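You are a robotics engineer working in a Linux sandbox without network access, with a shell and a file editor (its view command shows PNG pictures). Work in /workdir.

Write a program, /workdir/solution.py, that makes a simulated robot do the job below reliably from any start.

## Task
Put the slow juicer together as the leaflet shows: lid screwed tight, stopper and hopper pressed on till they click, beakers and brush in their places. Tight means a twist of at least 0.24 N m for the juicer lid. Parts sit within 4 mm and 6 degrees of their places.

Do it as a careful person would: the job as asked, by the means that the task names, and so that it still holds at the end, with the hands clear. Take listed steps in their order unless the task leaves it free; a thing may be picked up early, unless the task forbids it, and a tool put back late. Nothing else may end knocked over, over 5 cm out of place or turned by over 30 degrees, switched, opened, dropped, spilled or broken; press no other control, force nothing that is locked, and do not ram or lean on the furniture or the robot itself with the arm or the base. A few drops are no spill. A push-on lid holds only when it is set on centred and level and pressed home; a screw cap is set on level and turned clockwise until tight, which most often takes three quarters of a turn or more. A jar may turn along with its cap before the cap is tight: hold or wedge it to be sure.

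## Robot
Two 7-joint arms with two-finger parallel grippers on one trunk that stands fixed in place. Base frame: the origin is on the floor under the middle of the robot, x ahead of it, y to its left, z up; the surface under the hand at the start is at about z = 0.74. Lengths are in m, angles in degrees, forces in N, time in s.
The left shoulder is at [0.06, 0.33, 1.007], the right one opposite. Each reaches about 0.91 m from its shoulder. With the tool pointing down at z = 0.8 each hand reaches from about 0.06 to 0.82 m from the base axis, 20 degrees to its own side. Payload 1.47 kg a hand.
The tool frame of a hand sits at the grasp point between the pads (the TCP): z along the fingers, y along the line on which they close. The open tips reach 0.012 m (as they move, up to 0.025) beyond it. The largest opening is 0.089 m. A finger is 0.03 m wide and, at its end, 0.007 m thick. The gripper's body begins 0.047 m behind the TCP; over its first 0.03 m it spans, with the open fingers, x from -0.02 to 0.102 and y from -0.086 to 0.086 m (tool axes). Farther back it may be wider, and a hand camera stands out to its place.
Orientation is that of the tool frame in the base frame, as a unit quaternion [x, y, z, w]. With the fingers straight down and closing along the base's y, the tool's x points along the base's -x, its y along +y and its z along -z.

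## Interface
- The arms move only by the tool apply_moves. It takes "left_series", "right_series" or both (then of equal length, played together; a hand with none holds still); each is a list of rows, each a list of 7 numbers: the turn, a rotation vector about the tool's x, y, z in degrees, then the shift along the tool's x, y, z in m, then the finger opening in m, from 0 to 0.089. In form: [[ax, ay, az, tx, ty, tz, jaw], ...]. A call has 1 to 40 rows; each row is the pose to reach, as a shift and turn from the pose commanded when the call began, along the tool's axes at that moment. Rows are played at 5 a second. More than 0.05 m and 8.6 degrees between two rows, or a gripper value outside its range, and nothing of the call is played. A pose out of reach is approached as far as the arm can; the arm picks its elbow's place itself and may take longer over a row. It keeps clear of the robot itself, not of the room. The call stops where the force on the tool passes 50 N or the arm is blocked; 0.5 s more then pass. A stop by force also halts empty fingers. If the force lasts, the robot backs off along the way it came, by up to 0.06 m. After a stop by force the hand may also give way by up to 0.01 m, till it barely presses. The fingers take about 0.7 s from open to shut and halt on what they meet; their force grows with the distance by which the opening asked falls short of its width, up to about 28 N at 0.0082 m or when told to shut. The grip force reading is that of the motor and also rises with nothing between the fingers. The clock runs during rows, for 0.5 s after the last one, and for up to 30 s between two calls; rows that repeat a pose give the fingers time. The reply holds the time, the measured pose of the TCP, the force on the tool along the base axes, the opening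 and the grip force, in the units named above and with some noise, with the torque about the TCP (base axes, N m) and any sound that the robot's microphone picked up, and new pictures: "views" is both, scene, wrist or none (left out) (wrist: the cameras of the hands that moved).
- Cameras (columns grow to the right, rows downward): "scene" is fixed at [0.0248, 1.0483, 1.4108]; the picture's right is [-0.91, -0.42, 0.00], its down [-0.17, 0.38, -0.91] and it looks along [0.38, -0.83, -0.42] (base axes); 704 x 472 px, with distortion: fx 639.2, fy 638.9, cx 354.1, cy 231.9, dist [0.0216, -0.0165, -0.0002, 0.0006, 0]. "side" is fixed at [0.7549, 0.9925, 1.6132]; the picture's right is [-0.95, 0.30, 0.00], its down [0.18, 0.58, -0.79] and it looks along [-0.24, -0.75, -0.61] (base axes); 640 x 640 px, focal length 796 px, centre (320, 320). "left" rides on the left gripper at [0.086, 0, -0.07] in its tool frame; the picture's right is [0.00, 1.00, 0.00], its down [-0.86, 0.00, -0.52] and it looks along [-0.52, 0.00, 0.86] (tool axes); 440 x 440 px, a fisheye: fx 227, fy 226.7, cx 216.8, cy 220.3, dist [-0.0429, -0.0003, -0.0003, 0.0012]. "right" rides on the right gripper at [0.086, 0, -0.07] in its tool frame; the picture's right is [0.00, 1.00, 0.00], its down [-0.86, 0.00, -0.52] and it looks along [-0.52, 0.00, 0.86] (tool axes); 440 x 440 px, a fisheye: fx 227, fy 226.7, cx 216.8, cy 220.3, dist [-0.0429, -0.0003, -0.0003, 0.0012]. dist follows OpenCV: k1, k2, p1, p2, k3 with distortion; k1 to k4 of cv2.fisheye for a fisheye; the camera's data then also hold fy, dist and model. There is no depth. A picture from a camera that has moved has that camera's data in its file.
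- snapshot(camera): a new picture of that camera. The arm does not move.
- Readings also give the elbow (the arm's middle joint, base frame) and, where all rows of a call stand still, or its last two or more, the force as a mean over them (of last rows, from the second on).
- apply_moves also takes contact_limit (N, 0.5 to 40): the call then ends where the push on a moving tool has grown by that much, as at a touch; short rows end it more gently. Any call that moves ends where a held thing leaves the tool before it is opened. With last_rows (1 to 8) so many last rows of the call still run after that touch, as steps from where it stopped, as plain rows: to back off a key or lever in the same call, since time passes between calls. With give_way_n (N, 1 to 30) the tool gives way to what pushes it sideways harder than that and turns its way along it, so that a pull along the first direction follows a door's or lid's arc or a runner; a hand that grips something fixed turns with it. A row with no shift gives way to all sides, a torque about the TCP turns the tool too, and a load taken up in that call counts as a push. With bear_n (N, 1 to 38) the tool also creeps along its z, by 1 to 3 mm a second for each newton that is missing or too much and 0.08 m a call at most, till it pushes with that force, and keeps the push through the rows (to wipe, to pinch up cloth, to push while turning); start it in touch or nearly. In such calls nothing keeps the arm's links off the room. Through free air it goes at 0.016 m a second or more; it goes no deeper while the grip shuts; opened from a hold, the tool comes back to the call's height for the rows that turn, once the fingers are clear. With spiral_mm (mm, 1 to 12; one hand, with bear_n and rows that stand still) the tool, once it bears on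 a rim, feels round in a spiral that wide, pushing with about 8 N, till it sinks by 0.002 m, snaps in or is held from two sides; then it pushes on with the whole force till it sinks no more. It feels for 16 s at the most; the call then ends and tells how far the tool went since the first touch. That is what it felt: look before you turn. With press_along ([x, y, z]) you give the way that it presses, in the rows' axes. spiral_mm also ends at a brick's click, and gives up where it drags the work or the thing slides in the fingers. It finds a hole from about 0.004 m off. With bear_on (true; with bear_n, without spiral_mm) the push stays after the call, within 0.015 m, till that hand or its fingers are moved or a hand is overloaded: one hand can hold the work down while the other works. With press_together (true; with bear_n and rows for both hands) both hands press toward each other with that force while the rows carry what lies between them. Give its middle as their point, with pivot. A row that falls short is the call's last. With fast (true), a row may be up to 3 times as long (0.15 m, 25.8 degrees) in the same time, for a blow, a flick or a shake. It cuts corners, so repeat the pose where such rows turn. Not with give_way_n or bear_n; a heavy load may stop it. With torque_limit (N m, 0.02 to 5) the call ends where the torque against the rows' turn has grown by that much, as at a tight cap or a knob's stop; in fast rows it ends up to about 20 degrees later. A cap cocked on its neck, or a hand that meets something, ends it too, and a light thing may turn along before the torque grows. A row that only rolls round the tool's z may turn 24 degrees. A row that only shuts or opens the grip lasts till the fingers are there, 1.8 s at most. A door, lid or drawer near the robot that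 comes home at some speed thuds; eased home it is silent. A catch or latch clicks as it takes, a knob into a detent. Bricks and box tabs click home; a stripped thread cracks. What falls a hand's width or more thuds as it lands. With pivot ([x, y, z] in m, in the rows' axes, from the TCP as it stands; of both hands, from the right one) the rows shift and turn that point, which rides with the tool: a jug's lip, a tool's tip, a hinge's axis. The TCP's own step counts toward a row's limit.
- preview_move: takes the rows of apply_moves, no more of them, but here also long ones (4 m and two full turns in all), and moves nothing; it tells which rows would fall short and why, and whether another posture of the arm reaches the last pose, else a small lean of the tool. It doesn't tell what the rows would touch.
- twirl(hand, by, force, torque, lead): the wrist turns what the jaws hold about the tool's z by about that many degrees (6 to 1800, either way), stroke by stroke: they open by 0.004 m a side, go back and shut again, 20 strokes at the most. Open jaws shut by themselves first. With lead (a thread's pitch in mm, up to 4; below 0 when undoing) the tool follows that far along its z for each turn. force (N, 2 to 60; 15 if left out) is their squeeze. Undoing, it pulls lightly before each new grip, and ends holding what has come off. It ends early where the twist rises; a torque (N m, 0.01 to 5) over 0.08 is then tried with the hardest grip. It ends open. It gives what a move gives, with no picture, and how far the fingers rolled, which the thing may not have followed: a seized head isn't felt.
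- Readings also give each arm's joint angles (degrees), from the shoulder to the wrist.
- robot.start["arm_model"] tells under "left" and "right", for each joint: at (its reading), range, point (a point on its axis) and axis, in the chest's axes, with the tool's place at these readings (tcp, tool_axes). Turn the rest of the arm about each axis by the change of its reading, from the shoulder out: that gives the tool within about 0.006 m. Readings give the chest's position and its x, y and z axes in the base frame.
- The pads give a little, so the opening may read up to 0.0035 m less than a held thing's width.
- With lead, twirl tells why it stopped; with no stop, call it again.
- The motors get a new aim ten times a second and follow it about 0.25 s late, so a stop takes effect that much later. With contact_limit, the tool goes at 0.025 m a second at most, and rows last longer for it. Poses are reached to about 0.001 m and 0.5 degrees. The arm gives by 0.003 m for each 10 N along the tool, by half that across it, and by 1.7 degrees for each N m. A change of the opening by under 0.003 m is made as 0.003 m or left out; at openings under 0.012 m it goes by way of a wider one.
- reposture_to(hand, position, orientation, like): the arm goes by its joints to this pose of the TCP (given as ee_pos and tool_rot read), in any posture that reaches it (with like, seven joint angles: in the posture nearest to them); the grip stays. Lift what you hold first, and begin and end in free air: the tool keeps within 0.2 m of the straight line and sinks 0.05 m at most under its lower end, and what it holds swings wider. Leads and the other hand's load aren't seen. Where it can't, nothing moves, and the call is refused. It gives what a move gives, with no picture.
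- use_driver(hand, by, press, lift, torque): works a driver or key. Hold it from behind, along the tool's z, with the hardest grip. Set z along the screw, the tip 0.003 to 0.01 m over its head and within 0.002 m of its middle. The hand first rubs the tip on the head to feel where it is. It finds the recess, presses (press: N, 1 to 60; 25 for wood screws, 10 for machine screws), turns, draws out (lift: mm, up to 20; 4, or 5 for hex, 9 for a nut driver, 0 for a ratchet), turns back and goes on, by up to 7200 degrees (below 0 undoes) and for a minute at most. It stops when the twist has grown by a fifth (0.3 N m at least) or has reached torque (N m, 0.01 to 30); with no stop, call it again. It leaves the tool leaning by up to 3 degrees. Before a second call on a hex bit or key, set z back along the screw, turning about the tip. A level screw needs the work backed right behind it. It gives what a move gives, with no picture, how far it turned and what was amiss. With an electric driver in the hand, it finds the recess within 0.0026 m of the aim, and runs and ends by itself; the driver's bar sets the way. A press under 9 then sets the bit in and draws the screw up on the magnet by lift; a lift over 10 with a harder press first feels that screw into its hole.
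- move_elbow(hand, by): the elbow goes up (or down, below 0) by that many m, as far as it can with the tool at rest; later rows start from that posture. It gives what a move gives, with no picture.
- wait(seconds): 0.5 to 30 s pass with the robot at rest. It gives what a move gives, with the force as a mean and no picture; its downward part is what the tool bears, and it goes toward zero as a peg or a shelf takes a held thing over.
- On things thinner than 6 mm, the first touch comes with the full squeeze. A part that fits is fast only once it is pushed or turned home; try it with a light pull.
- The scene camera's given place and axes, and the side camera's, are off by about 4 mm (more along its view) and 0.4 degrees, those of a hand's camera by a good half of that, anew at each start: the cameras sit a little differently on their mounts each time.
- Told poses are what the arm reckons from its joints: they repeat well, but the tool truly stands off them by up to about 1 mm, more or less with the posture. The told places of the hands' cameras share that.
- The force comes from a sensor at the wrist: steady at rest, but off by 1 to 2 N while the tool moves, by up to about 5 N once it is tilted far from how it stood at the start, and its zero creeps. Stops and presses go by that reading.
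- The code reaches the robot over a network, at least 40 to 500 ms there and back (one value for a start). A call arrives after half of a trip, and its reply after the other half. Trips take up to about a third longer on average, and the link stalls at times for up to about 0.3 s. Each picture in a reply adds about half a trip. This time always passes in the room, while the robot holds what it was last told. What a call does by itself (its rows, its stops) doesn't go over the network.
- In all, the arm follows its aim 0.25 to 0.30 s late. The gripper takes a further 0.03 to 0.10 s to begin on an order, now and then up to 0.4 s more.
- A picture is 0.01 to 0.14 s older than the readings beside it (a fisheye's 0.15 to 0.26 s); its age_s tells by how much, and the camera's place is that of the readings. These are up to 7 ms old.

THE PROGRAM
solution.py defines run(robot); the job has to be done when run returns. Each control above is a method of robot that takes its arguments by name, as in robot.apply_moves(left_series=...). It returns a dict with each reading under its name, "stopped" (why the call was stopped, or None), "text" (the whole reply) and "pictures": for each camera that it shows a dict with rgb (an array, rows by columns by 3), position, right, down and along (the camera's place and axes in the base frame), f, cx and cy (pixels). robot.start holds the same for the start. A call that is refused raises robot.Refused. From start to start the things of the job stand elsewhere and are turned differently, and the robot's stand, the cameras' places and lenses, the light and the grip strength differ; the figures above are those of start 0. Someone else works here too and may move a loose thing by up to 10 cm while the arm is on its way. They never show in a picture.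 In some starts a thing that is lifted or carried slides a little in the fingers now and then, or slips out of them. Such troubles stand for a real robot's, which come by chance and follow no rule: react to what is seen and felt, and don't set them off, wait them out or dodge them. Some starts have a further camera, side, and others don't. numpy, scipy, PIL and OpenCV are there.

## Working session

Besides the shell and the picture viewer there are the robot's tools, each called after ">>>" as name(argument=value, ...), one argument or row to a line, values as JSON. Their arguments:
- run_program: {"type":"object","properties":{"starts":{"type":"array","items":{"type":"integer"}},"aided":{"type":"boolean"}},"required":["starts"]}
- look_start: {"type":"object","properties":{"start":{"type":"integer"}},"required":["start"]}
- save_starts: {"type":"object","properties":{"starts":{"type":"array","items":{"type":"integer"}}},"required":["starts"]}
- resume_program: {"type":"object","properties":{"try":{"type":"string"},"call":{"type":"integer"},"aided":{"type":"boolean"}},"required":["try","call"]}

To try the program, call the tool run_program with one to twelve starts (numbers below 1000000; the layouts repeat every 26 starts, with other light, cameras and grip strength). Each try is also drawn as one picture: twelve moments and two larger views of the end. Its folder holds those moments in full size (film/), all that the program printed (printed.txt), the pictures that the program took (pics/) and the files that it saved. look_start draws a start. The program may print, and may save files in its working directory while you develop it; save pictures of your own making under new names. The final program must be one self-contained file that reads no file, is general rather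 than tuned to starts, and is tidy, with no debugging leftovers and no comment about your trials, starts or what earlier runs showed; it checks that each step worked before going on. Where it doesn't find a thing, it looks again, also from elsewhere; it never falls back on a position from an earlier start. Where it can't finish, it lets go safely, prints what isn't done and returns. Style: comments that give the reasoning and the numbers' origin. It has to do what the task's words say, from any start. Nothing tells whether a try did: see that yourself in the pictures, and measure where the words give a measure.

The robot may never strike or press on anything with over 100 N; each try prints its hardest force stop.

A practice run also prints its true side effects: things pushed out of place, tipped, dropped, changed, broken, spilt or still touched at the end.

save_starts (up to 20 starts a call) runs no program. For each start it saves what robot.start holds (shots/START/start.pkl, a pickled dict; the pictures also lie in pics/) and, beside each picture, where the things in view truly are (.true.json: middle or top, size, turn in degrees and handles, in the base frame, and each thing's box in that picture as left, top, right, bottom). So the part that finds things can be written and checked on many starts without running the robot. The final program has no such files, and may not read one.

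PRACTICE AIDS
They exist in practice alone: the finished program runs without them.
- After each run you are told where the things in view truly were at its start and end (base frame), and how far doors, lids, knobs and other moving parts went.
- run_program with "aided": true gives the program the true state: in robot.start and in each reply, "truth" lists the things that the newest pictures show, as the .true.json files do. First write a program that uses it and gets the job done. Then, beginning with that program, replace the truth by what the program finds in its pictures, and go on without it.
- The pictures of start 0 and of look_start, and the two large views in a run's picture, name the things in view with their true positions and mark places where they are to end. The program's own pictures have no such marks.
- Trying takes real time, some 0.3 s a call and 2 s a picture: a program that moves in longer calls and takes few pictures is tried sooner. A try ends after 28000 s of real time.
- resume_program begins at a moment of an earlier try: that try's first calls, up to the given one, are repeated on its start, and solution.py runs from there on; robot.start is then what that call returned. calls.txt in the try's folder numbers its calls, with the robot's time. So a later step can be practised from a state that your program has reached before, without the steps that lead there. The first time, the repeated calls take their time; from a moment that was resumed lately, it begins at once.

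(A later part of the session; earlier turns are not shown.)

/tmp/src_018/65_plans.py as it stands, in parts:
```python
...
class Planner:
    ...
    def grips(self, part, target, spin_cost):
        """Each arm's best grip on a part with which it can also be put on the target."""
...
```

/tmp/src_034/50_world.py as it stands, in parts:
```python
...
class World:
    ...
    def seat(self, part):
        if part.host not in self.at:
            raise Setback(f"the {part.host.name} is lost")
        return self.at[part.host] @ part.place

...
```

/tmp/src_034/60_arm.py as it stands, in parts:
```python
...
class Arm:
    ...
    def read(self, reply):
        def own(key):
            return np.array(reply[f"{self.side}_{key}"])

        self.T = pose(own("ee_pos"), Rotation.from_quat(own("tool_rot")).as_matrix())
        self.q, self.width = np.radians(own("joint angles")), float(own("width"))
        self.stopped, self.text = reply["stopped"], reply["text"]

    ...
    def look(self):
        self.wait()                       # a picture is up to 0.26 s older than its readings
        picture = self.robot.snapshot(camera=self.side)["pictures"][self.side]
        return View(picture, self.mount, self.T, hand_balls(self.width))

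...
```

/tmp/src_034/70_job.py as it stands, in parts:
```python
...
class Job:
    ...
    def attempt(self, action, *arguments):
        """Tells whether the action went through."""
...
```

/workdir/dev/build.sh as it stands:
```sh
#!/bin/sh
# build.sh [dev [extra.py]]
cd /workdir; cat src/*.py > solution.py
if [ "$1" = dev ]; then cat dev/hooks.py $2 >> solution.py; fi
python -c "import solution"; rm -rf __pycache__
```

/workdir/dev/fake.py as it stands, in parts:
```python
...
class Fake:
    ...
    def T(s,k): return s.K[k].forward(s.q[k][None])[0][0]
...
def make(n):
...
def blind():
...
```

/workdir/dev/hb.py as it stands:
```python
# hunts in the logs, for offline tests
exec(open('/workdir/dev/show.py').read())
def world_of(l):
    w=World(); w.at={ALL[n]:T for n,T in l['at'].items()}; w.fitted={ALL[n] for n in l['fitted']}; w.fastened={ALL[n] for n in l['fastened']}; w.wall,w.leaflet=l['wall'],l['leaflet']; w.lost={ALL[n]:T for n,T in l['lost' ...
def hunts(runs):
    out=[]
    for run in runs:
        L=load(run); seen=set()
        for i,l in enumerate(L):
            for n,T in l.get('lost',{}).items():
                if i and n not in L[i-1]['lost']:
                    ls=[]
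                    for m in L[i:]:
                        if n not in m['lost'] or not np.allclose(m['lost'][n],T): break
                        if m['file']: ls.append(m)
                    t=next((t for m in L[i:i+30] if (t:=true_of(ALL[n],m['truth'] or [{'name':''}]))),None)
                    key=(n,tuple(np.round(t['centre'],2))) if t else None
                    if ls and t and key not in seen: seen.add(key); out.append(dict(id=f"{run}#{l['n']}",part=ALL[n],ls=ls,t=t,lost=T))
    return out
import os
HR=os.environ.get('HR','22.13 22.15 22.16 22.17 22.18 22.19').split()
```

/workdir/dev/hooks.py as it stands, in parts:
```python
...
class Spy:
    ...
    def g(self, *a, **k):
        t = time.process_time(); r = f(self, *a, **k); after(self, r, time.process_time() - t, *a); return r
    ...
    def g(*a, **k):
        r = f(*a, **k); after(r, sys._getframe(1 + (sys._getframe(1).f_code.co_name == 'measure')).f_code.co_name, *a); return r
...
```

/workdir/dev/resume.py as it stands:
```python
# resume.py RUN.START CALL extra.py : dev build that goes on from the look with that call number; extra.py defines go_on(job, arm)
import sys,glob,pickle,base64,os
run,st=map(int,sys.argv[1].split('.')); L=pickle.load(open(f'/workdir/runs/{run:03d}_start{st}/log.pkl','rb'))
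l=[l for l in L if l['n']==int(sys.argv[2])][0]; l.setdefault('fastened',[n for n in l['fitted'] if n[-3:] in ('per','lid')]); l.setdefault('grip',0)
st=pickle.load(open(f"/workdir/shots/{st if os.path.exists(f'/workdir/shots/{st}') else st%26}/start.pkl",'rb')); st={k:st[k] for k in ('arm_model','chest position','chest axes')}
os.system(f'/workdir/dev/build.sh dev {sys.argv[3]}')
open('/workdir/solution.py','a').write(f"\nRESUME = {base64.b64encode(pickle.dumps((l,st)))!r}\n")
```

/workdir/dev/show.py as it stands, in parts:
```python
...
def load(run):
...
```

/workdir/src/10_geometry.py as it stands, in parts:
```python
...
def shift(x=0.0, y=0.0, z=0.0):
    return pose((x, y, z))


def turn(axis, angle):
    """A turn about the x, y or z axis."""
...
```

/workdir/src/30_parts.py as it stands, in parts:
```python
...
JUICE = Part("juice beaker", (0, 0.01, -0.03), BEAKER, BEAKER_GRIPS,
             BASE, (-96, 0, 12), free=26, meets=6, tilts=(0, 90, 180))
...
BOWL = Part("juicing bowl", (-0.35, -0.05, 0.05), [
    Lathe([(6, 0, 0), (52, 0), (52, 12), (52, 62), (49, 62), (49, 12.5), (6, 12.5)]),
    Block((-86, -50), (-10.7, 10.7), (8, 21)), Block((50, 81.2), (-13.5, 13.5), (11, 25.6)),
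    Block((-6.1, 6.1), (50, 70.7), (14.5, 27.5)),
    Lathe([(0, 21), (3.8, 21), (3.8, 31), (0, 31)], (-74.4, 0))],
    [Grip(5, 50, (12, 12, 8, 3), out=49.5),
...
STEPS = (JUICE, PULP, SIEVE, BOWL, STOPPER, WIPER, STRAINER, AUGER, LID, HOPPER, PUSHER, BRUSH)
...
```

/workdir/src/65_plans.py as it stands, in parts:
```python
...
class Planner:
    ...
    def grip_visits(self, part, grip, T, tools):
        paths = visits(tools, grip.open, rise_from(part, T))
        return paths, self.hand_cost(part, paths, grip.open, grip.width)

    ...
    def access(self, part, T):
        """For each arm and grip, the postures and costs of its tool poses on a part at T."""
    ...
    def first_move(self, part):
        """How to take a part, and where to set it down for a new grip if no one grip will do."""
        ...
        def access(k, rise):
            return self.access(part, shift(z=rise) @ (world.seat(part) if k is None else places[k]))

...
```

```bash
cd /workdir && export OMP_NUM_THREADS=1; sed -i "s/    if L\[-1\]\['file'\] and/    if L and L[-1]['file'] and/" dev/ends3.py && cat > /tmp/t.py <<'EOF'
exec(open('/workdir/dev/fake.py').read()); blind()
r,j=make(13); w=j.world
for q in STEPS[:3]: w.at[q]=w.seat(q); w.fitted.add(q)
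for xy in ((0.43,-0.01),(0.72,-0.0),(0.6,0.2)):
  o=[]
  for h in range(0,360,30):
    w.at[BOWL]=T=shift(*xy)@turn('z',h-90)@BOWL.rests[2]; a=j.planner.access(BOWL,T); g=BOWL.grips[1]
    c=np.min([a[arm,g][1][g.takes] for arm in j.arms],0); hc=j.planner.grip_visits(BOWL,g,T,T@g.tools)[1][g.takes]
    o.append(f"{h}:"+''.join('+' if np.isfinite(x) else '-' if np.isfinite(y) else '.' for x,y in zip(c,hc))+('Y' if j.planner.first_move(BOWL)[0] else 'n'))
  print(xy,*o)
EOF
(python /tmp/t.py > /tmp/o1 2>&1 &  python dev/ends3.py > /tmp/o2 2>&1; wait); cut -c1-1700 /tmp/o1; cut -c300-2000 /tmp/o2 | head -1; tail -1 /tmp/o2
```

```text
(0.43, -0.01) 0:.+.+n 30:++++Y 60:++++Y 90:++++Y 120:++++Y 150:++++Y 180:++++Y 210:++++Y 240:++++Y 270:++++Y 300:.+.+n 330:.+.+n
(0.72, -0.0) 0:.+.+n 30:....n 60:....n 90:....n 120:+-+-Y 150:+-+-Y 180:.-.-n 210:.-.-n 240:.-.-n 270:.+.-n 300:.+.+n 330:.+.+n
(0.6, 0.2) 0:-+-+n 30:.+++Y 60:.+++Y 90:++++Y 120:++++Y 150:+-++Y 180:+-++Y 210:++++Y 240:++++Y 270:.+++Y 300:-+++Y 330:.+-+n
.40 0.00 | 22.18 48 juic t0 0.60 0.00 | 26.20 74 pulp t0 1.00 0.00 | 26.23 58 juic t0 0.60 0.00 | 26.24 79 pulp t0 1.00 0.00 | 29.26 317 pulp t90 0.07 -0.10 | 29.26 368 pulp t90 0.20 0.14 | 29.27 57 juic t14 1.00 0.00 | 29.28 60 juic t0 1.00 0.00 | 29.28 115 pulp t0 1.00 0.00 | 29.40 63 juic t10 1.00 0.00 | 29.40 108 pulp t0 1.00 0.00 | 29.40 129 pulp t0 1.00 0.00 | 29.48 93 pulp t0 1.00 0.00 | 31.100 144 juic t0 1.00 0.00 | 31.103 75 pulp t1 1.00 0.00 | 34.138 78 pulp t0 1.00 0.00 | 34.143 57 juic t0 0.94 0.00 | 34.149 56 juic t0 0.90 0.00 | 34.152 74 juic t90 0.18 -0.31 | 34.152 133 juic t90 -0.20 0.10 | 
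Counter({('pulp', 0.2): 29, ('juic', 0.2): 28, ('end', 'juic', 0.0): 22, ('end', 'pulp', 0.4): 21, ('juic', -0.0): 1, ('end', 'pulp', 0.2): 1, ('pulp', 0.0): 1, ('juic', -0.1): 1})
```

```bash
cd /workdir && export OMP_NUM_THREADS=1 && cat dev/go1.py; sed -n 74,100p dev/hooks.py | cut -c1-240; python - <<'EOF'
import pickle
for d,a,b in (('034_start143',128,150),('034_start149',264,285),('034_start152',145,160)):
    L=pickle.load(open(f'/workdir/runs/{d}/log.pkl','rb')); print(d,[(l['n'],list(l['lost']),l['held']) for l in L if a<=l['n']<=b])
EOF
```

```text
def go_on(job, arm):
    job.scout.survey = lambda: None
    parts, undone = [p for p in STEPS if p in job.world.lost or p is arm.held][-1:], job.undone
    job.undone = lambda: [p for p in undone() if p in parts]; job.finish = lambda: None
    job.run()
    wrap_method(Scout, 'find_room', lambda j, r, dt, *a: print(f"ROOM wall={j.world.wall:.3f} leaflet={j.world.leaflet[:2,3]*1e3} {yaw_of(j.world.leaflet):.1f}"))
    wrap_method(Scout, 'hunt', lambda j, r, dt, p: print(f"HUNT {p.name} {descr(p, j.world.at[p])} {dt:.0f}s"))
def restore(job, l):
    w = job.world; w.at = {ALL[n]: T for n, T in l['at'].items()}; w.fitted = {ALL[n] for n in l['fitted']}; w.wall, w.leaflet = l['wall'], l['leaflet']
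    STATE['n'] = l['n']; w.fastened = {ALL[n] for n in l['fastened']}; w.lost = {ALL[n]: T for n, T in l.get('lost', {}).items()}
    for a in job.arms:
        a.mount, a.jaw = l['mounts'][a.side], l['jaws'][a.side]
        if a.side == l['side'] and l['held']: a.held, a.hold = ALL[l['held']], l['hold']; a.grip = a.held.grips[l['grip']]
    return job.arms[l['side'] == 'right']
RESUME = None
_run = run
def run(robot):
    install()
    try:
        spy = Spy(robot)
        if RESUME:
            l, st = pickle.loads(__import__('base64').b64decode(RESUME))
            spy.start = {**st, **robot.wait(seconds=0.5)}; job = Job(spy); arm = restore(job, l); STATE['n'] += 1
            job.scout.camera = View(robot.snapshot(camera=arm.side)['pictures'][arm.side], arm.mount, arm.T, hand_balls(OPEN)); go_on(job, arm)
        else:
            _run(spy)
    except Exception:
        print(traceback.format_exc())
    try: pickle.dump([robot.snapshot(camera=c).get('truth') for c in ('scene', 'right')], open('end.pkl', 'wb'))
    except Exception: pass
    pickle.dump(LOG, open('log.pkl', 'wb'))
    print('cpu', time.process_time()); print(' ' * 2600)
034_start143 [(136, ['juicing bowl'], None), (139, ['juicing bowl'], None), (143, ['juicing bowl'], None), (147, ['juicing bowl'], None)]
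034_start149 [(272, ['auger'], None), (275, ['auger'], None), (280, ['auger'], None), (284, ['auger'], None)]
034_start152 [(148, [], 'juice beaker'), (155, [], None), (160, [], None)]
```

```bash
cd /workdir && export OMP_NUM_THREADS=1 && python dev/resume.py 34.143 136 dev/go1.py
```

```text
(no output)
```

>>> resume_program(
  try="034_start143",
  call=136,
  aided=true,
)

```text
start 143: the program ran to its end; ended at 603 s after 102 calls; force stops 0; side effects: none; picture: runs/035_start143/film.png
truly, at the start (base frame, m): juicer base middle [0.59, -0.13, 0.815], turned -90.0 degrees; juice beaker middle [0.43, 0.051, 0.775], turned -161.0 degrees; pulp beaker middle [0.348, -0.305, 0.775], turned -138.0 degrees; foam sieve middle [0.305, 0.115, 0.753], turned -53.0 degrees; juicing bowl middle [0.579, 0.2, 0.771], turned 4.0 degrees; wiper frame middle [0.467, -0.437, 0.77], turned 162.0 degrees; strainer cone middle [0.745, -0.127, 0.775], turned 166.0 degrees; auger middle [0.827, -0.418, 0.782], turned -172.0 degrees; food pusher middle [0.732, -0.251, 0.788], turned 70.0 degrees; cleaning brush middle [0.437, -0.211, 0.748], turned 1.0 degrees; spout stopper middle [0.482, -0.244, 0.751], turned 38.0 degrees; juicer lid middle [0.661, -0.375, 0.787], turned 8.0 degrees; juicer hopper middle [0.749, 0.096, 0.761], turned 94.0 degrees; feeder flower middle [0.485, 0.315, 0.746], turned -44.0 degrees; bee guard middle [0.555, 0.315, 0.748], turned 90.0 degrees; feeder flower middle [0.485, 0.385, 0.746], turned -67.0 degrees
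truly, at the end (base frame, m): juicer base middle [0.59, -0.13, 0.815], turned -90.0 degrees; juice beaker middle [0.59, -0.036, 0.787], turned -165.0 degrees; pulp beaker middle [0.59, -0.227, 0.787], turned -114.0 degrees; foam sieve middle [0.591, -0.037, 0.817], turned -85.0 degrees; juicing bowl middle [0.598, -0.129, 0.876], turned -91.0 degrees; wiper frame middle [0.467, -0.437, 0.77], turned 162.0 degrees; strainer cone middle [0.745, -0.127, 0.775], turned 166.0 degrees; auger middle [0.827, -0.418, 0.782], turned -172.0 degrees; food pusher middle [0.732, -0.251, 0.788], turned 70.0 degrees; cleaning brush middle [0.437, -0.211, 0.748], turned 1.0 degrees; spout stopper middle [0.482, -0.244, 0.751], turned 38.0 degrees; juicer lid middle [0.661, -0.375, 0.787], turned 8.0 degrees; juicer hopper middle [0.749, 0.096, 0.761], turned 94.0 degrees; feeder flower middle [0.485, 0.315, 0.746], turned -44.0 degrees; feeder flower middle [0.485, 0.385, 0.746], turned -67.0 degrees; bee guard middle [0.555, 0.315, 0.748], turned 90.0 degrees
```

```bash
cd /workdir && export OMP_NUM_THREADS=1 && python dev/ev2.py 035 && python dev/resume.py 34.149 272 dev/go1.py
```

```text
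== 035_start143 vain#153 e322 found bowl(378,36,771)t180/180 e1 lg1p135>t90 found bowl(284,-170,801)t90/90 e1 spiral#230 Not done: turning the brush's bristles to the back
```

>>> resume_program(
  try="034_start149",
  call=272,
  aided=true,
)

```text
start 149: the program ran to its end; ended at 861 s after 79 calls; force stops 0; side effects: none; picture: runs/036_start149/film.png
truly, at the start (base frame, m): juicer base middle [0.593, -0.072, 0.815], turned -97.0 degrees; juice beaker middle [0.398, 0.113, 0.775], turned -19.0 degrees; pulp beaker middle [0.532, -0.283, 0.775], turned -94.0 degrees; foam sieve middle [0.491, 0.15, 0.753], turned -160.0 degrees; juicing bowl middle [0.644, 0.187, 0.771], turned -90.0 degrees; wiper frame middle [0.524, -0.41, 0.77], turned -127.0 degrees; strainer cone middle [0.306, -0.266, 0.775], turned -122.0 degrees; auger middle [0.725, -0.278, 0.782], turned -107.0 degrees; food pusher middle [0.734, -0.06, 0.788], turned 56.0 degrees; cleaning brush middle [0.423, -0.119, 0.748], turned 15.0 degrees; spout stopper middle [0.758, -0.156, 0.751], turned -164.0 degrees; juicer lid middle [0.706, -0.445, 0.787], turned -157.0 degrees; juicer hopper middle [0.76, 0.135, 0.761], turned 90.0 degrees; feeder flower middle [0.485, 0.365, 0.746], turned -44.0 degrees; bee guard middle [0.555, 0.365, 0.748], turned 90.0 degrees
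truly, at the end (base frame, m): juicer base middle [0.593, -0.072, 0.815], turned -97.0 degrees; juice beaker middle [0.605, 0.024, 0.787], turned -43.0 degrees; pulp beaker middle [0.582, -0.166, 0.787], turned -87.0 degrees; foam sieve middle [0.606, 0.024, 0.817], turned 178.0 degrees; juicing bowl middle [0.603, -0.071, 0.876], turned -97.0 degrees; wiper frame middle [0.592, -0.072, 0.888], turned -97.0 degrees; strainer cone middle [0.593, -0.073, 0.893], turned -119.0 degrees; auger middle [0.594, -0.071, 0.903], turned -11.0 degrees; food pusher middle [0.734, -0.06, 0.788], turned 56.0 degrees; cleaning brush middle [0.423, -0.119, 0.748], turned 15.0 degrees; spout stopper middle [0.602, 0.002, 0.878], turned -125.0 degrees; juicer lid middle [0.706, -0.445, 0.787], turned -157.0 degrees; juicer hopper middle [0.76, 0.135, 0.761], turned 90.0 degrees; feeder flower middle [0.485, 0.365, 0.746], turned -44.0 degrees; feeder flower middle [0.485, 0.435, 0.746], turned -67.0 degrees; bee guard middle [0.555, 0.365, 0.748], turned 90.0 degrees
```

```bash
cd /workdir && export OMP_NUM_THREADS=1 && python dev/ev2.py 036 && cat > dev/go2.py <<'EOF'


def go_on(job, arm):
    job.scout.survey = lambda: None
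    job.attempt(job.scout.check_place, [arm.look()], JUICE, job.world.seat(JUICE))
    undone = job.undone
    job.undone = lambda: [p for p in undone() if p is JUICE]; job.finish = lambda: None
    job.run()
EOF
python dev/resume.py 34.152 155 dev/go2.py
```

```text
== 036_start149 found auger(720,-208,765)t107/106 e1 rg1p100>t78 found auger(420,-290,768)t78/80 e1 Not done: turning the brush's bristles to the back
```

>>> resume_program(
  try="034_start152",
  call=155,
  aided=true,
)

```text
start 152: the program ran to its end; ended at 540 s after 77 calls; force stops 0; side effects: none; picture: runs/037_start152/film.png
truly, at the start (base frame, m): juicer base middle [0.583, -0.115, 0.815], turned -89.0 degrees; juice beaker middle [0.337, -0.103, 0.775], turned -113.0 degrees; pulp beaker middle [0.731, -0.278, 0.775], turned -140.0 degrees; foam sieve middle [0.434, 0.16, 0.753], turned 92.0 degrees; juicing bowl middle [0.63, 0.154, 0.771], turned -94.0 degrees; wiper frame middle [0.321, -0.224, 0.77], turned -77.0 degrees; strainer cone middle [0.434, -0.448, 0.775], turned 153.0 degrees; auger middle [0.741, -0.105, 0.782], turned -36.0 degrees; food pusher middle [0.696, -0.394, 0.788], turned -135.0 degrees; cleaning brush middle [0.437, -0.101, 0.748], turned -2.0 degrees; spout stopper middle [0.758, 0.22, 0.751], turned 41.0 degrees; juicer lid middle [0.701, -0.527, 0.787], turned 72.0 degrees; juicer hopper middle [0.76, 0.085, 0.761], turned 90.0 degrees; feeder flower middle [0.485, 0.315, 0.746], turned -44.0 degrees
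truly, at the end (base frame, m): juicer base middle [0.583, -0.115, 0.815], turned -89.0 degrees; juice beaker middle [0.581, -0.02, 0.787], turned -68.0 degrees; pulp beaker middle [0.731, -0.278, 0.775], turned -140.0 degrees; foam sieve middle [0.434, 0.16, 0.753], turned 92.0 degrees; juicing bowl middle [0.63, 0.154, 0.771], turned -94.0 degrees; wiper frame middle [0.321, -0.224, 0.77], turned -77.0 degrees; strainer cone middle [0.434, -0.448, 0.775], turned 153.0 degrees; auger middle [0.741, -0.105, 0.782], turned -36.0 degrees; food pusher middle [0.696, -0.394, 0.788], turned -135.0 degrees; cleaning brush middle [0.43, -0.108, 0.748], turned 19.0 degrees; spout stopper middle [0.758, 0.22, 0.751], turned 41.0 degrees; juicer lid middle [0.701, -0.527, 0.787], turned 72.0 degrees; juicer hopper middle [0.76, 0.085, 0.761], turned 90.0 degrees; feeder flower middle [0.485, 0.315, 0.746], turned -44.0 degrees; feeder flower middle [0.485, 0.385, 0.746], turned -67.0 degrees; feeder flower middle [0.485, 0.455, 0.746], turned -90.0 degrees
```

```bash
cd /workdir && export OMP_NUM_THREADS=1 && python dev/ev2.py 037; dev/build.sh; md5sum solution.py
```

```text
== 037_start152 #166[juice is not in its place] lg1p135>t90 found juice(334,274,770)t90/90 e2 Not done: turning the brush's bristles to the back
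d5db35c8ac02dca8657f604ac96d1a47  solution.py
```

```bash
cd /workdir && grep sight_seated runs/037_start152/printed.txt | tail -1 | cut -c1-170; cp solution.py /tmp/final_038.py; rm -rf /tmp/src_038; cp -r src /tmp/src_038; python dev/lint.py | tail -5 | cut -c1-300
```

```text
  sight_seated juice beaker s=0.88 n=212 c=[580.7 -18.5 787.8] yaw=-73.5 tilt=0.9 | err=[-0.3  1.5  0.8] tyaw=-68.0 ttilt=0 d=1.1
unused review but
unused review good
unused glimpses host
unused turn_brush angle
2395 lines
```

>>> run_program(
  starts=[190,191,192,193,194,195,196,197,198,199],
)

```text
start 190: the program ran to its end; ended at 701 s after 341 calls; force stops 0; side effects: none; picture: runs/038_start190/film.png
truly, at the start (base frame, m): juicer base middle [0.592, -0.04, 0.815], turned -91.0 degrees; juice beaker middle [0.47, 0.147, 0.775], turned 89.0 degrees; pulp beaker middle [0.445, -0.193, 0.775], turned 55.0 degrees; foam sieve middle [0.372, 0.037, 0.753], turned 46.0 degrees; juicing bowl middle [0.686, 0.286, 0.771], turned -95.0 degrees; wiper frame middle [0.482, -0.362, 0.77], turned 151.0 degrees; strainer cone middle [0.669, -0.255, 0.775], turned -170.0 degrees; auger middle [0.751, -0.114, 0.782], turned 65.0 degrees; food pusher middle [0.847, -0.295, 0.788], turned 93.0 degrees; cleaning brush middle [0.438, -0.076, 0.748], turned -20.0 degrees; spout stopper middle [0.548, 0.171, 0.751], turned -49.0 degrees; juicer lid middle [0.661, -0.394, 0.787], turned 77.0 degrees; juicer hopper middle [0.334, 0.22, 0.761], turned -159.0 degrees
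truly, at the end (base frame, m): juicer base middle [0.592, -0.04, 0.815], turned -91.0 degrees; juice beaker middle [0.594, 0.056, 0.787], turned 74.0 degrees; pulp beaker middle [0.591, -0.135, 0.787], turned 83.0 degrees; foam sieve middle [0.594, 0.056, 0.817], turned 32.0 degrees; juicing bowl middle [0.603, -0.038, 0.876], turned -90.0 degrees; wiper frame middle [0.594, -0.041, 0.888], turned -180.0 degrees; strainer cone middle [0.593, -0.04, 0.893], turned -173.0 degrees; auger middle [0.592, -0.039, 0.903], turned 73.0 degrees; food pusher middle [0.594, -0.039, 0.998], turned 94.0 degrees; cleaning brush middle [0.534, -0.094, 0.808], turned -91.0 degrees; spout stopper middle [0.592, 0.034, 0.878], turned -47.0 degrees; juicer lid middle [0.593, -0.04, 0.944], turned -108.0 degrees; juicer hopper middle [0.593, -0.04, 0.999], turned -174.0 degrees; feeder flower middle [0.485, 0.415, 0.746], turned -44.0 degrees; feeder flower middle [0.485, 0.485, 0.746], turned -67.0 degrees; bee guard middle [0.555, 0.415, 0.748], turned 90.0 degrees
The juicer is put together.

start 191: the program ran to its end; ended at 791 s after 358 calls; force stops 1, the hardest at 50 N; side effects: none; picture: runs/038_start191/film.png
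truly, at the start (base frame, m): juicer base middle [0.625, -0.006, 0.815], turned -83.0 degrees; juice beaker middle [0.358, 0.064, 0.775], turned -120.0 degrees; pulp beaker middle [0.704, -0.244, 0.775], turned -23.0 degrees; foam sieve middle [0.404, 0.222, 0.753], turned 120.0 degrees; juicing bowl middle [0.627, 0.29, 0.771], turned 85.0 degrees; wiper frame middle [0.321, -0.098, 0.77], turned 127.0 degrees; strainer cone middle [0.393, -0.359, 0.775], turned -58.0 degrees; auger middle [0.823, -0.343, 0.782], turned 125.0 degrees; food pusher middle [0.384, -0.246, 0.788], turned -46.0 degrees; cleaning brush middle [0.445, -0.069, 0.748], turned -7.0 degrees; spout stopper middle [0.751, 0.106, 0.751], turned -112.0 degrees; juicer lid middle [0.57, -0.291, 0.787], turned -65.0 degrees; juicer hopper middle [0.778, 0.278, 0.761], turned -91.0 degrees; feeder flower middle [0.485, 0.415, 0.746], turned -44.0 degrees; bee guard middle [0.555, 0.415, 0.748], turned 90.0 degrees; bee guard middle [0.625, 0.415, 0.748], turned 90.0 degrees
truly, at the end (base frame, m): juicer base middle [0.625, -0.006, 0.815], turned -83.0 degrees; juice beaker middle [0.614, 0.089, 0.787], turned -142.0 degrees; pulp beaker middle [0.637, -0.101, 0.787], turned -13.0 degrees; foam sieve middle [0.614, 0.089, 0.817], turned 103.0 degrees; juicing bowl middle [0.636, -0.003, 0.876], turned -82.0 degrees; wiper frame middle [0.627, -0.006, 0.888], turned -172.0 degrees; strainer cone middle [0.626, -0.007, 0.893], turned -51.0 degrees; auger middle [0.624, -0.006, 0.903], turned 126.0 degrees; food pusher middle [0.626, -0.005, 0.998], turned -9.0 degrees; cleaning brush middle [0.576, -0.069, 0.808], turned -85.0 degrees; spout stopper middle [0.617, 0.067, 0.878], turned -132.0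 degrees; juicer lid middle [0.627, -0.006, 0.944], turned 136.0 degrees; juicer hopper middle [0.627, -0.006, 0.999], turned -98.0 degrees; feeder flower middle [0.485, 0.415, 0.746], turned -44.0 degrees; feeder flower middle [0.485, 0.485, 0.746], turned -67.0 degrees; bee guard middle [0.555, 0.415, 0.748], turned 90.0 degrees
The juicer is put together.

start 192: the program ran to its end; ended at 778 s after 366 calls; force stops 0; side effects: none; picture: runs/038_start192/film.png
truly, at the start (base frame, m): juicer base middle [0.59, -0.03, 0.815], turned -90.0 degrees; juice beaker middle [0.341, 0.014, 0.775], turned 2.0 degrees; pulp beaker middle [0.417, -0.15, 0.775], turned 176.0 degrees; foam sieve middle [0.419, 0.313, 0.753], turned -41.0 degrees; juicing bowl middle [0.571, 0.249, 0.771], turned -170.0 degrees; wiper frame middle [0.662, -0.252, 0.77], turned -140.0 degrees; strainer cone middle [0.43, -0.262, 0.775], turned -124.0 degrees; auger middle [0.733, 0.094, 0.782], turned -46.0 degrees; food pusher middle [0.718, -0.382, 0.788], turned -125.0 degrees; cleaning brush middle [0.442, -0.011, 0.748], turned -7.0 degrees; spout stopper middle [0.755, -0.021, 0.751], turned 53.0 degrees; juicer lid middle [0.613, -0.407, 0.787], turned -91.0 degrees; juicer hopper middle [0.738, 0.324, 0.761], turned 172.0 degrees; feeder flower middle [0.485, 0.415, 0.746], turned -44.0 degrees; bee guard middle [0.555, 0.415, 0.748], turned 90.0 degrees; feeder flower middle [0.485, 0.485, 0.746], turned -67.0 degrees
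truly, at the end (base frame, m): juicer base middle [0.59, -0.03, 0.815], turned -90.0 degrees; juice beaker middle [0.59, 0.066, 0.787], turned -17.0 degrees; pulp beaker middle [0.591, -0.126, 0.787], turned -165.0 degrees; foam sieve middle [0.591, 0.066, 0.817], turned -75.0 degrees; juicing bowl middle [0.601, -0.029, 0.876], turned -89.0 degrees; wiper frame middle [0.591, -0.03, 0.888], turned -176.0 degrees; strainer cone middle [0.59, -0.03, 0.893], turned -117.0 degrees; auger middle [0.592, -0.031, 0.903], turned -49.0 degrees; food pusher middle [0.591, -0.03, 0.998], turned -121.0 degrees; cleaning brush middle [0.534, -0.085, 0.808], turned -91.0 degrees; spout stopper middle [0.59, 0.044, 0.878], turned 109.0 degrees; juicer lid middle [0.591, -0.03, 0.944], turned 108.0 degrees; juicer hopper middle [0.591, -0.03, 0.999], turned 174.0 degrees; feeder flower middle [0.485, 0.415, 0.746], turned -44.0 degrees; feeder flower middle [0.485, 0.485, 0.746], turned -67.0 degrees; bee guard middle [0.555, 0.415, 0.748], turned 90.0 degrees
Setback: the strainer cone is not where it was
The juicer is put together.

start 193: the simulator could not run this start; take another

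start 194: the simulator could not run this start; take another

start 195: the simulator could not run this start; take another

start 196: the simulator could not run this start; take another

start 197: the program ran to its end; ended at 805 s after 357 calls; force stops 0; side effects: none; picture: runs/038_start197/film.png
truly, at the start (base frame, m): juicer base middle [0.589, -0.082, 0.815], turned -91.0 degrees; juice beaker middle [0.377, -0.035, 0.775], turned -137.0 degrees; pulp beaker middle [0.433, -0.192, 0.775], turned -23.0 degrees; foam sieve middle [0.417, 0.074, 0.753], turned -112.0 degrees; juicing bowl middle [0.609, 0.192, 0.771], turned -78.0 degrees; wiper frame middle [0.294, -0.195, 0.77], turned -17.0 degrees; strainer cone middle [0.555, -0.343, 0.775], turned 88.0 degrees; auger middle [0.476, -0.463, 0.782], turned 179.0 degrees; food pusher middle [0.69, -0.287, 0.788], turned -107.0 degrees; cleaning brush middle [0.464, -0.056, 0.748], turned -6.0 degrees; spout stopper middle [0.704, -0.129, 0.751], turned -98.0 degrees; juicer lid middle [0.736, -0.435, 0.787], turned 10.0 degrees; juicer hopper middle [0.742, 0.012, 0.761], turned 164.0 degrees
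truly, at the end (base frame, m): juicer base middle [0.589, -0.082, 0.815], turned -91.0 degrees; juice beaker middle [0.592, 0.014, 0.787], turned -113.0 degrees; pulp beaker middle [0.588, -0.177, 0.787], turned -39.0 degrees; foam sieve middle [0.592, 0.014, 0.817], turned -125.0 degrees; juicing bowl middle [0.598, -0.082, 0.876], turned -91.0 degrees; wiper frame middle [0.589, -0.083, 0.888], turned 0.0 degrees; strainer cone middle [0.589, -0.083, 0.893], turned 89.0 degrees; auger middle [0.589, -0.083, 0.903], turned -155.0 degrees; food pusher middle [0.589, -0.084, 0.998], turned -107.0 degrees; cleaning brush middle [0.532, -0.137, 0.808], turned -93.0 degrees; spout stopper middle [0.59, -0.009, 0.878], turned -112.0 degrees; juicer lid middle [0.589, -0.083, 0.944], turned -175.0 degrees; juicer hopper middle [0.589, -0.083, 0.999], turned 161.0 degrees; feeder flower middle [0.485, 0.365, 0.746], turned -44.0 degrees; feeder flower middle [0.485, 0.435, 0.746], turned -67.0 degrees; bee guard middle [0.555, 0.365, 0.748], turned 90.0 degrees
Setback: the food pusher does not go down
The juicer is put together.

start 198: the simulator could not run this start; take another

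start 199: the simulator could not run this start; take another
```

```bash
cd /workdir; df -h /workdir /tmp | cat; free -m; du -sh runs; ls -la runs/038_start19[13489] | head -60
```

```text
Filesystem      Size  Used Avail Use% Mounted on
/dev/vda        252G  3.6G   78G   5% /
/dev/vda        252G  3.6G   78G   5% /
               total        used        free      shared  buff/cache   available
Mem:            3984         360        3609          13         242        3624
Swap:              0           0           0
2.1G	runs
runs/038_start191:
total 1468
drwxr-xr-x  4 agent agent    4096 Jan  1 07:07 .
drwxr-xr-x 89 agent agent    4096 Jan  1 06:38 ..
-rw-r--r--  1 agent agent    7837 Jan  1  1970 calls.txt
drwxr-xr-x  2 agent agent    4096 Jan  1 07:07 film
-rw-r--r--  1 agent agent 1352824 Jan  1  1970 film.png
drwxr-xr-x  2 agent agent    4096 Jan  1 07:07 pics
-rw-r--r--  1 agent agent      28 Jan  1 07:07 printed.txt
-rw-r--r--  1 agent agent  118722 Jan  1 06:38 solution.py

runs/038_start193:
total 132
drwxr-xr-x  4 agent agent   4096 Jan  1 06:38 .
drwxr-xr-x 89 agent agent   4096 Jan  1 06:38 ..
drwxr-xr-x  2 agent agent   4096 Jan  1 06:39 .link
drwxr-xr-x  2 agent agent   4096 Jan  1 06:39 pics
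-rw-r--r--  1 agent agent      0 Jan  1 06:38 printed.txt
-rw-r--r--  1 agent agent 118722 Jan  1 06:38 solution.py

runs/038_start194:
total 132
drwxr-xr-x  4 agent agent   4096 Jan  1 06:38 .
drwxr-xr-x 89 agent agent   4096 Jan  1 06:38 ..
drwxr-xr-x  2 agent agent   4096 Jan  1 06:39 .link
drwxr-xr-x  2 agent agent   4096 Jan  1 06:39 pics
-rw-r--r--  1 agent agent      0 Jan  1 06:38 printed.txt
-rw-r--r--  1 agent agent 118722 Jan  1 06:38 solution.py

runs/038_start198:
total 132
drwxr-xr-x  4 agent agent   4096 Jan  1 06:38 .
drwxr-xr-x 89 agent agent   4096 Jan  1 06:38 ..
drwxr-xr-x  2 agent agent   4096 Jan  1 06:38 .link
drwxr-xr-x  2 agent agent   4096 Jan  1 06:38 pics
-rw-r--r--  1 agent agent      0 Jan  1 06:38 printed.txt
-rw-r--r--  1 agent agent 118722 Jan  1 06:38 solution.py

runs/038_start199:
total 132
drwxr-xr-x  4 agent agent   4096 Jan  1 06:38 .
drwxr-xr-x 89 agent agent   4096 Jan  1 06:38 ..
drwxr-xr-x  2 agent agent   4096 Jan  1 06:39 .link
drwxr-xr-x  2 agent agent   4096 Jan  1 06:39 pics
-rw-r--r--  1 agent agent      0 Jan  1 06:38 printed.txt
-rw-r--r--  1 agent agent 118722 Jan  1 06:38 solution.py
```

```bash
cd /workdir && grep -v 'apply_moves$\|wait$\|snapshot$\|reposture_to$' runs/038_start191/calls.txt; grep -l "passed\|force on the tool" runs/0[23]*/printed.txt; ps aux --sort=-%mem | head -5 | cut -c1-160
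```

```text
232 493.6 s twirl
233 506.2 s twirl
runs/020_start3/printed.txt
runs/020_start4/printed.txt
runs/020_start5/printed.txt
runs/020_start6/printed.txt
runs/021_start10/printed.txt
runs/021_start11/printed.txt
runs/021_start12/printed.txt
runs/021_start7/printed.txt
runs/021_start8/printed.txt
runs/021_start9/printed.txt
runs/022_start13/printed.txt
runs/022_start15/printed.txt
runs/022_start16/printed.txt
runs/022_start17/printed.txt
runs/022_start18/printed.txt
runs/022_start19/printed.txt
runs/025_start18/printed.txt
runs/026_start20/printed.txt
runs/026_start21/printed.txt
runs/026_start22/printed.txt
runs/026_start23/printed.txt
runs/026_start24/printed.txt
runs/026_start25/printed.txt
runs/027_start17/printed.txt
runs/028_start18/printed.txt
runs/029_start26/printed.txt
runs/029_start27/printed.txt
runs/029_start28/printed.txt
runs/029_start31/printed.txt
runs/029_start40/printed.txt
runs/029_start48/printed.txt
runs/030_start20/printed.txt
runs/031_start100/printed.txt
runs/031_start101/printed.txt
runs/031_start102/printed.txt
runs/031_start103/printed.txt
runs/031_start104/printed.txt
runs/031_start105/printed.txt
runs/033_start134/printed.txt
runs/033_start135/printed.txt
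runs/033_start161/printed.txt
runs/034_start138/printed.txt
runs/034_start143/printed.txt
runs/034_start149/printed.txt
runs/034_start152/printed.txt
runs/035_start143/printed.txt
runs/036_start149/printed.txt
runs/037_start152/printed.txt
USER       PID %CPU %MEM    VSZ   RSS TTY      STAT START   TIME COMMAND
root         1  0.3  0.3  67500 14772 ?        S<Ll  2026   4:12 /process_api --firecracker-init --addr 0.0.0.0:2024 --max-ws-buffer-size 32768 --block-local-co
agent    12990  0.0  0.1   7112  4208 ?        R    07:08   0:00 ps aux --sort=-%mem
agent      448  0.0  0.0   6384  3756 ?        Ss    2026   0:00 bash /dev/fd/3
```

```bash
cd /workdir; dev/build.sh dev
```

```text
(no output)
```

>>> run_program(
  starts=[191,197],
  aided=true,
)

```text
start 191: the program ran to its end; ended at 702 s after 358 calls; force stops 1, the hardest at 50 N; side effects: none; picture: runs/039_start191/film.png
truly, at the start (base frame, m): juicer base middle [0.625, -0.006, 0.815], turned -83.0 degrees; juice beaker middle [0.358, 0.064, 0.775], turned -120.0 degrees; pulp beaker middle [0.704, -0.244, 0.775], turned -23.0 degrees; foam sieve middle [0.404, 0.222, 0.753], turned 120.0 degrees; juicing bowl middle [0.627, 0.29, 0.771], turned 85.0 degrees; wiper frame middle [0.321, -0.098, 0.77], turned 127.0 degrees; strainer cone middle [0.393, -0.359, 0.775], turned -58.0 degrees; auger middle [0.823, -0.343, 0.782], turned 125.0 degrees; food pusher middle [0.384, -0.246, 0.788], turned -46.0 degrees; cleaning brush middle [0.445, -0.069, 0.748], turned -7.0 degrees; spout stopper middle [0.751, 0.106, 0.751], turned -112.0 degrees; juicer lid middle [0.57, -0.291, 0.787], turned -65.0 degrees; juicer hopper middle [0.778, 0.278, 0.761], turned -91.0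 degrees; feeder flower middle [0.485, 0.415, 0.746], turned -44.0 degrees; bee guard middle [0.555, 0.415, 0.748], turned 90.0 degrees; bee guard middle [0.625, 0.415, 0.748], turned 90.0 degrees
truly, at the end (base frame, m): juicer base middle [0.625, -0.006, 0.815], turned -83.0 degrees; juice beaker middle [0.614, 0.089, 0.787], turned -145.0 degrees; pulp beaker middle [0.637, -0.101, 0.787], turned -8.0 degrees; foam sieve middle [0.614, 0.089, 0.817], turned 94.0 degrees; juicing bowl middle [0.634, -0.005, 0.876], turned -83.0 degrees; wiper frame middle [0.624, -0.007, 0.888], turned -172.0 degrees; strainer cone middle [0.624, -0.007, 0.893], turned -52.0 degrees; auger middle [0.623, -0.006, 0.903], turned 126.0 degrees; food pusher middle [0.625, -0.006, 0.998], turned -6.0 degrees; cleaning brush middle [0.576, -0.069, 0.808], turned -85.0 degrees; spout stopper middle [0.616, 0.066, 0.878], turned -133.0 degrees; juicer lid middle [0.625, -0.007, 0.944], turned 135.0 degrees; juicer hopper middle [0.625, -0.007, 0.999], turned -86.0 degrees; feeder flower middle [0.485, 0.415, 0.746], turned -44.0 degrees; feeder flower middle [0.485, 0.485, 0.746], turned -67.0 degrees; bee guard middle [0.555, 0.415, 0.748], turned 90.0 degrees

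start 197: the program ran to its end; ended at 677 s after 335 calls; force stops 0; side effects: none; picture: runs/039_start197/film.png
truly, at the start (base frame, m): juicer base middle [0.589, -0.082, 0.815], turned -91.0 degrees; juice beaker middle [0.377, -0.035, 0.775], turned -137.0 degrees; pulp beaker middle [0.433, -0.192, 0.775], turned -23.0 degrees; foam sieve middle [0.417, 0.074, 0.753], turned -112.0 degrees; juicing bowl middle [0.609, 0.192, 0.771], turned -78.0 degrees; wiper frame middle [0.294, -0.195, 0.77], turned -17.0 degrees; strainer cone middle [0.555, -0.343, 0.775], turned 88.0 degrees; auger middle [0.476, -0.463, 0.782], turned 179.0 degrees; food pusher middle [0.69, -0.287, 0.788], turned -107.0 degrees; cleaning brush middle [0.464, -0.056, 0.748], turned -6.0 degrees; spout stopper middle [0.704, -0.129, 0.751], turned -98.0 degrees; juicer lid middle [0.736, -0.435, 0.787], turned 10.0 degrees; juicer hopper middle [0.742, 0.012, 0.761], turned 164.0 degrees
truly, at the end (base frame, m): juicer base middle [0.589, -0.082, 0.815], turned -91.0 degrees; juice beaker middle [0.591, 0.014, 0.787], turned -111.0 degrees; pulp beaker middle [0.587, -0.177, 0.787], turned -46.0 degrees; foam sieve middle [0.592, 0.014, 0.817], turned -125.0 degrees; juicing bowl middle [0.6, -0.079, 0.876], turned -91.0 degrees; wiper frame middle [0.59, -0.082, 0.888], turned 0.0 degrees; strainer cone middle [0.59, -0.081, 0.893], turned 84.0 degrees; auger middle [0.589, -0.082, 0.903], turned -152.0 degrees; food pusher middle [0.591, -0.08, 0.998], turned -106.0 degrees; cleaning brush middle [0.531, -0.137, 0.808], turned -93.0 degrees; spout stopper middle [0.592, -0.007, 0.878], turned -113.0 degrees; juicer lid middle [0.59, -0.081,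 0.944], turned -176.0 degrees; juicer hopper middle [0.59, -0.081, 0.999], turned 163.0 degrees; feeder flower middle [0.485, 0.365, 0.746], turned -44.0 degrees; feeder flower middle [0.485, 0.435, 0.746], turned -67.0 degrees; bee guard middle [0.555, 0.365, 0.748], turned 90.0 degrees
```

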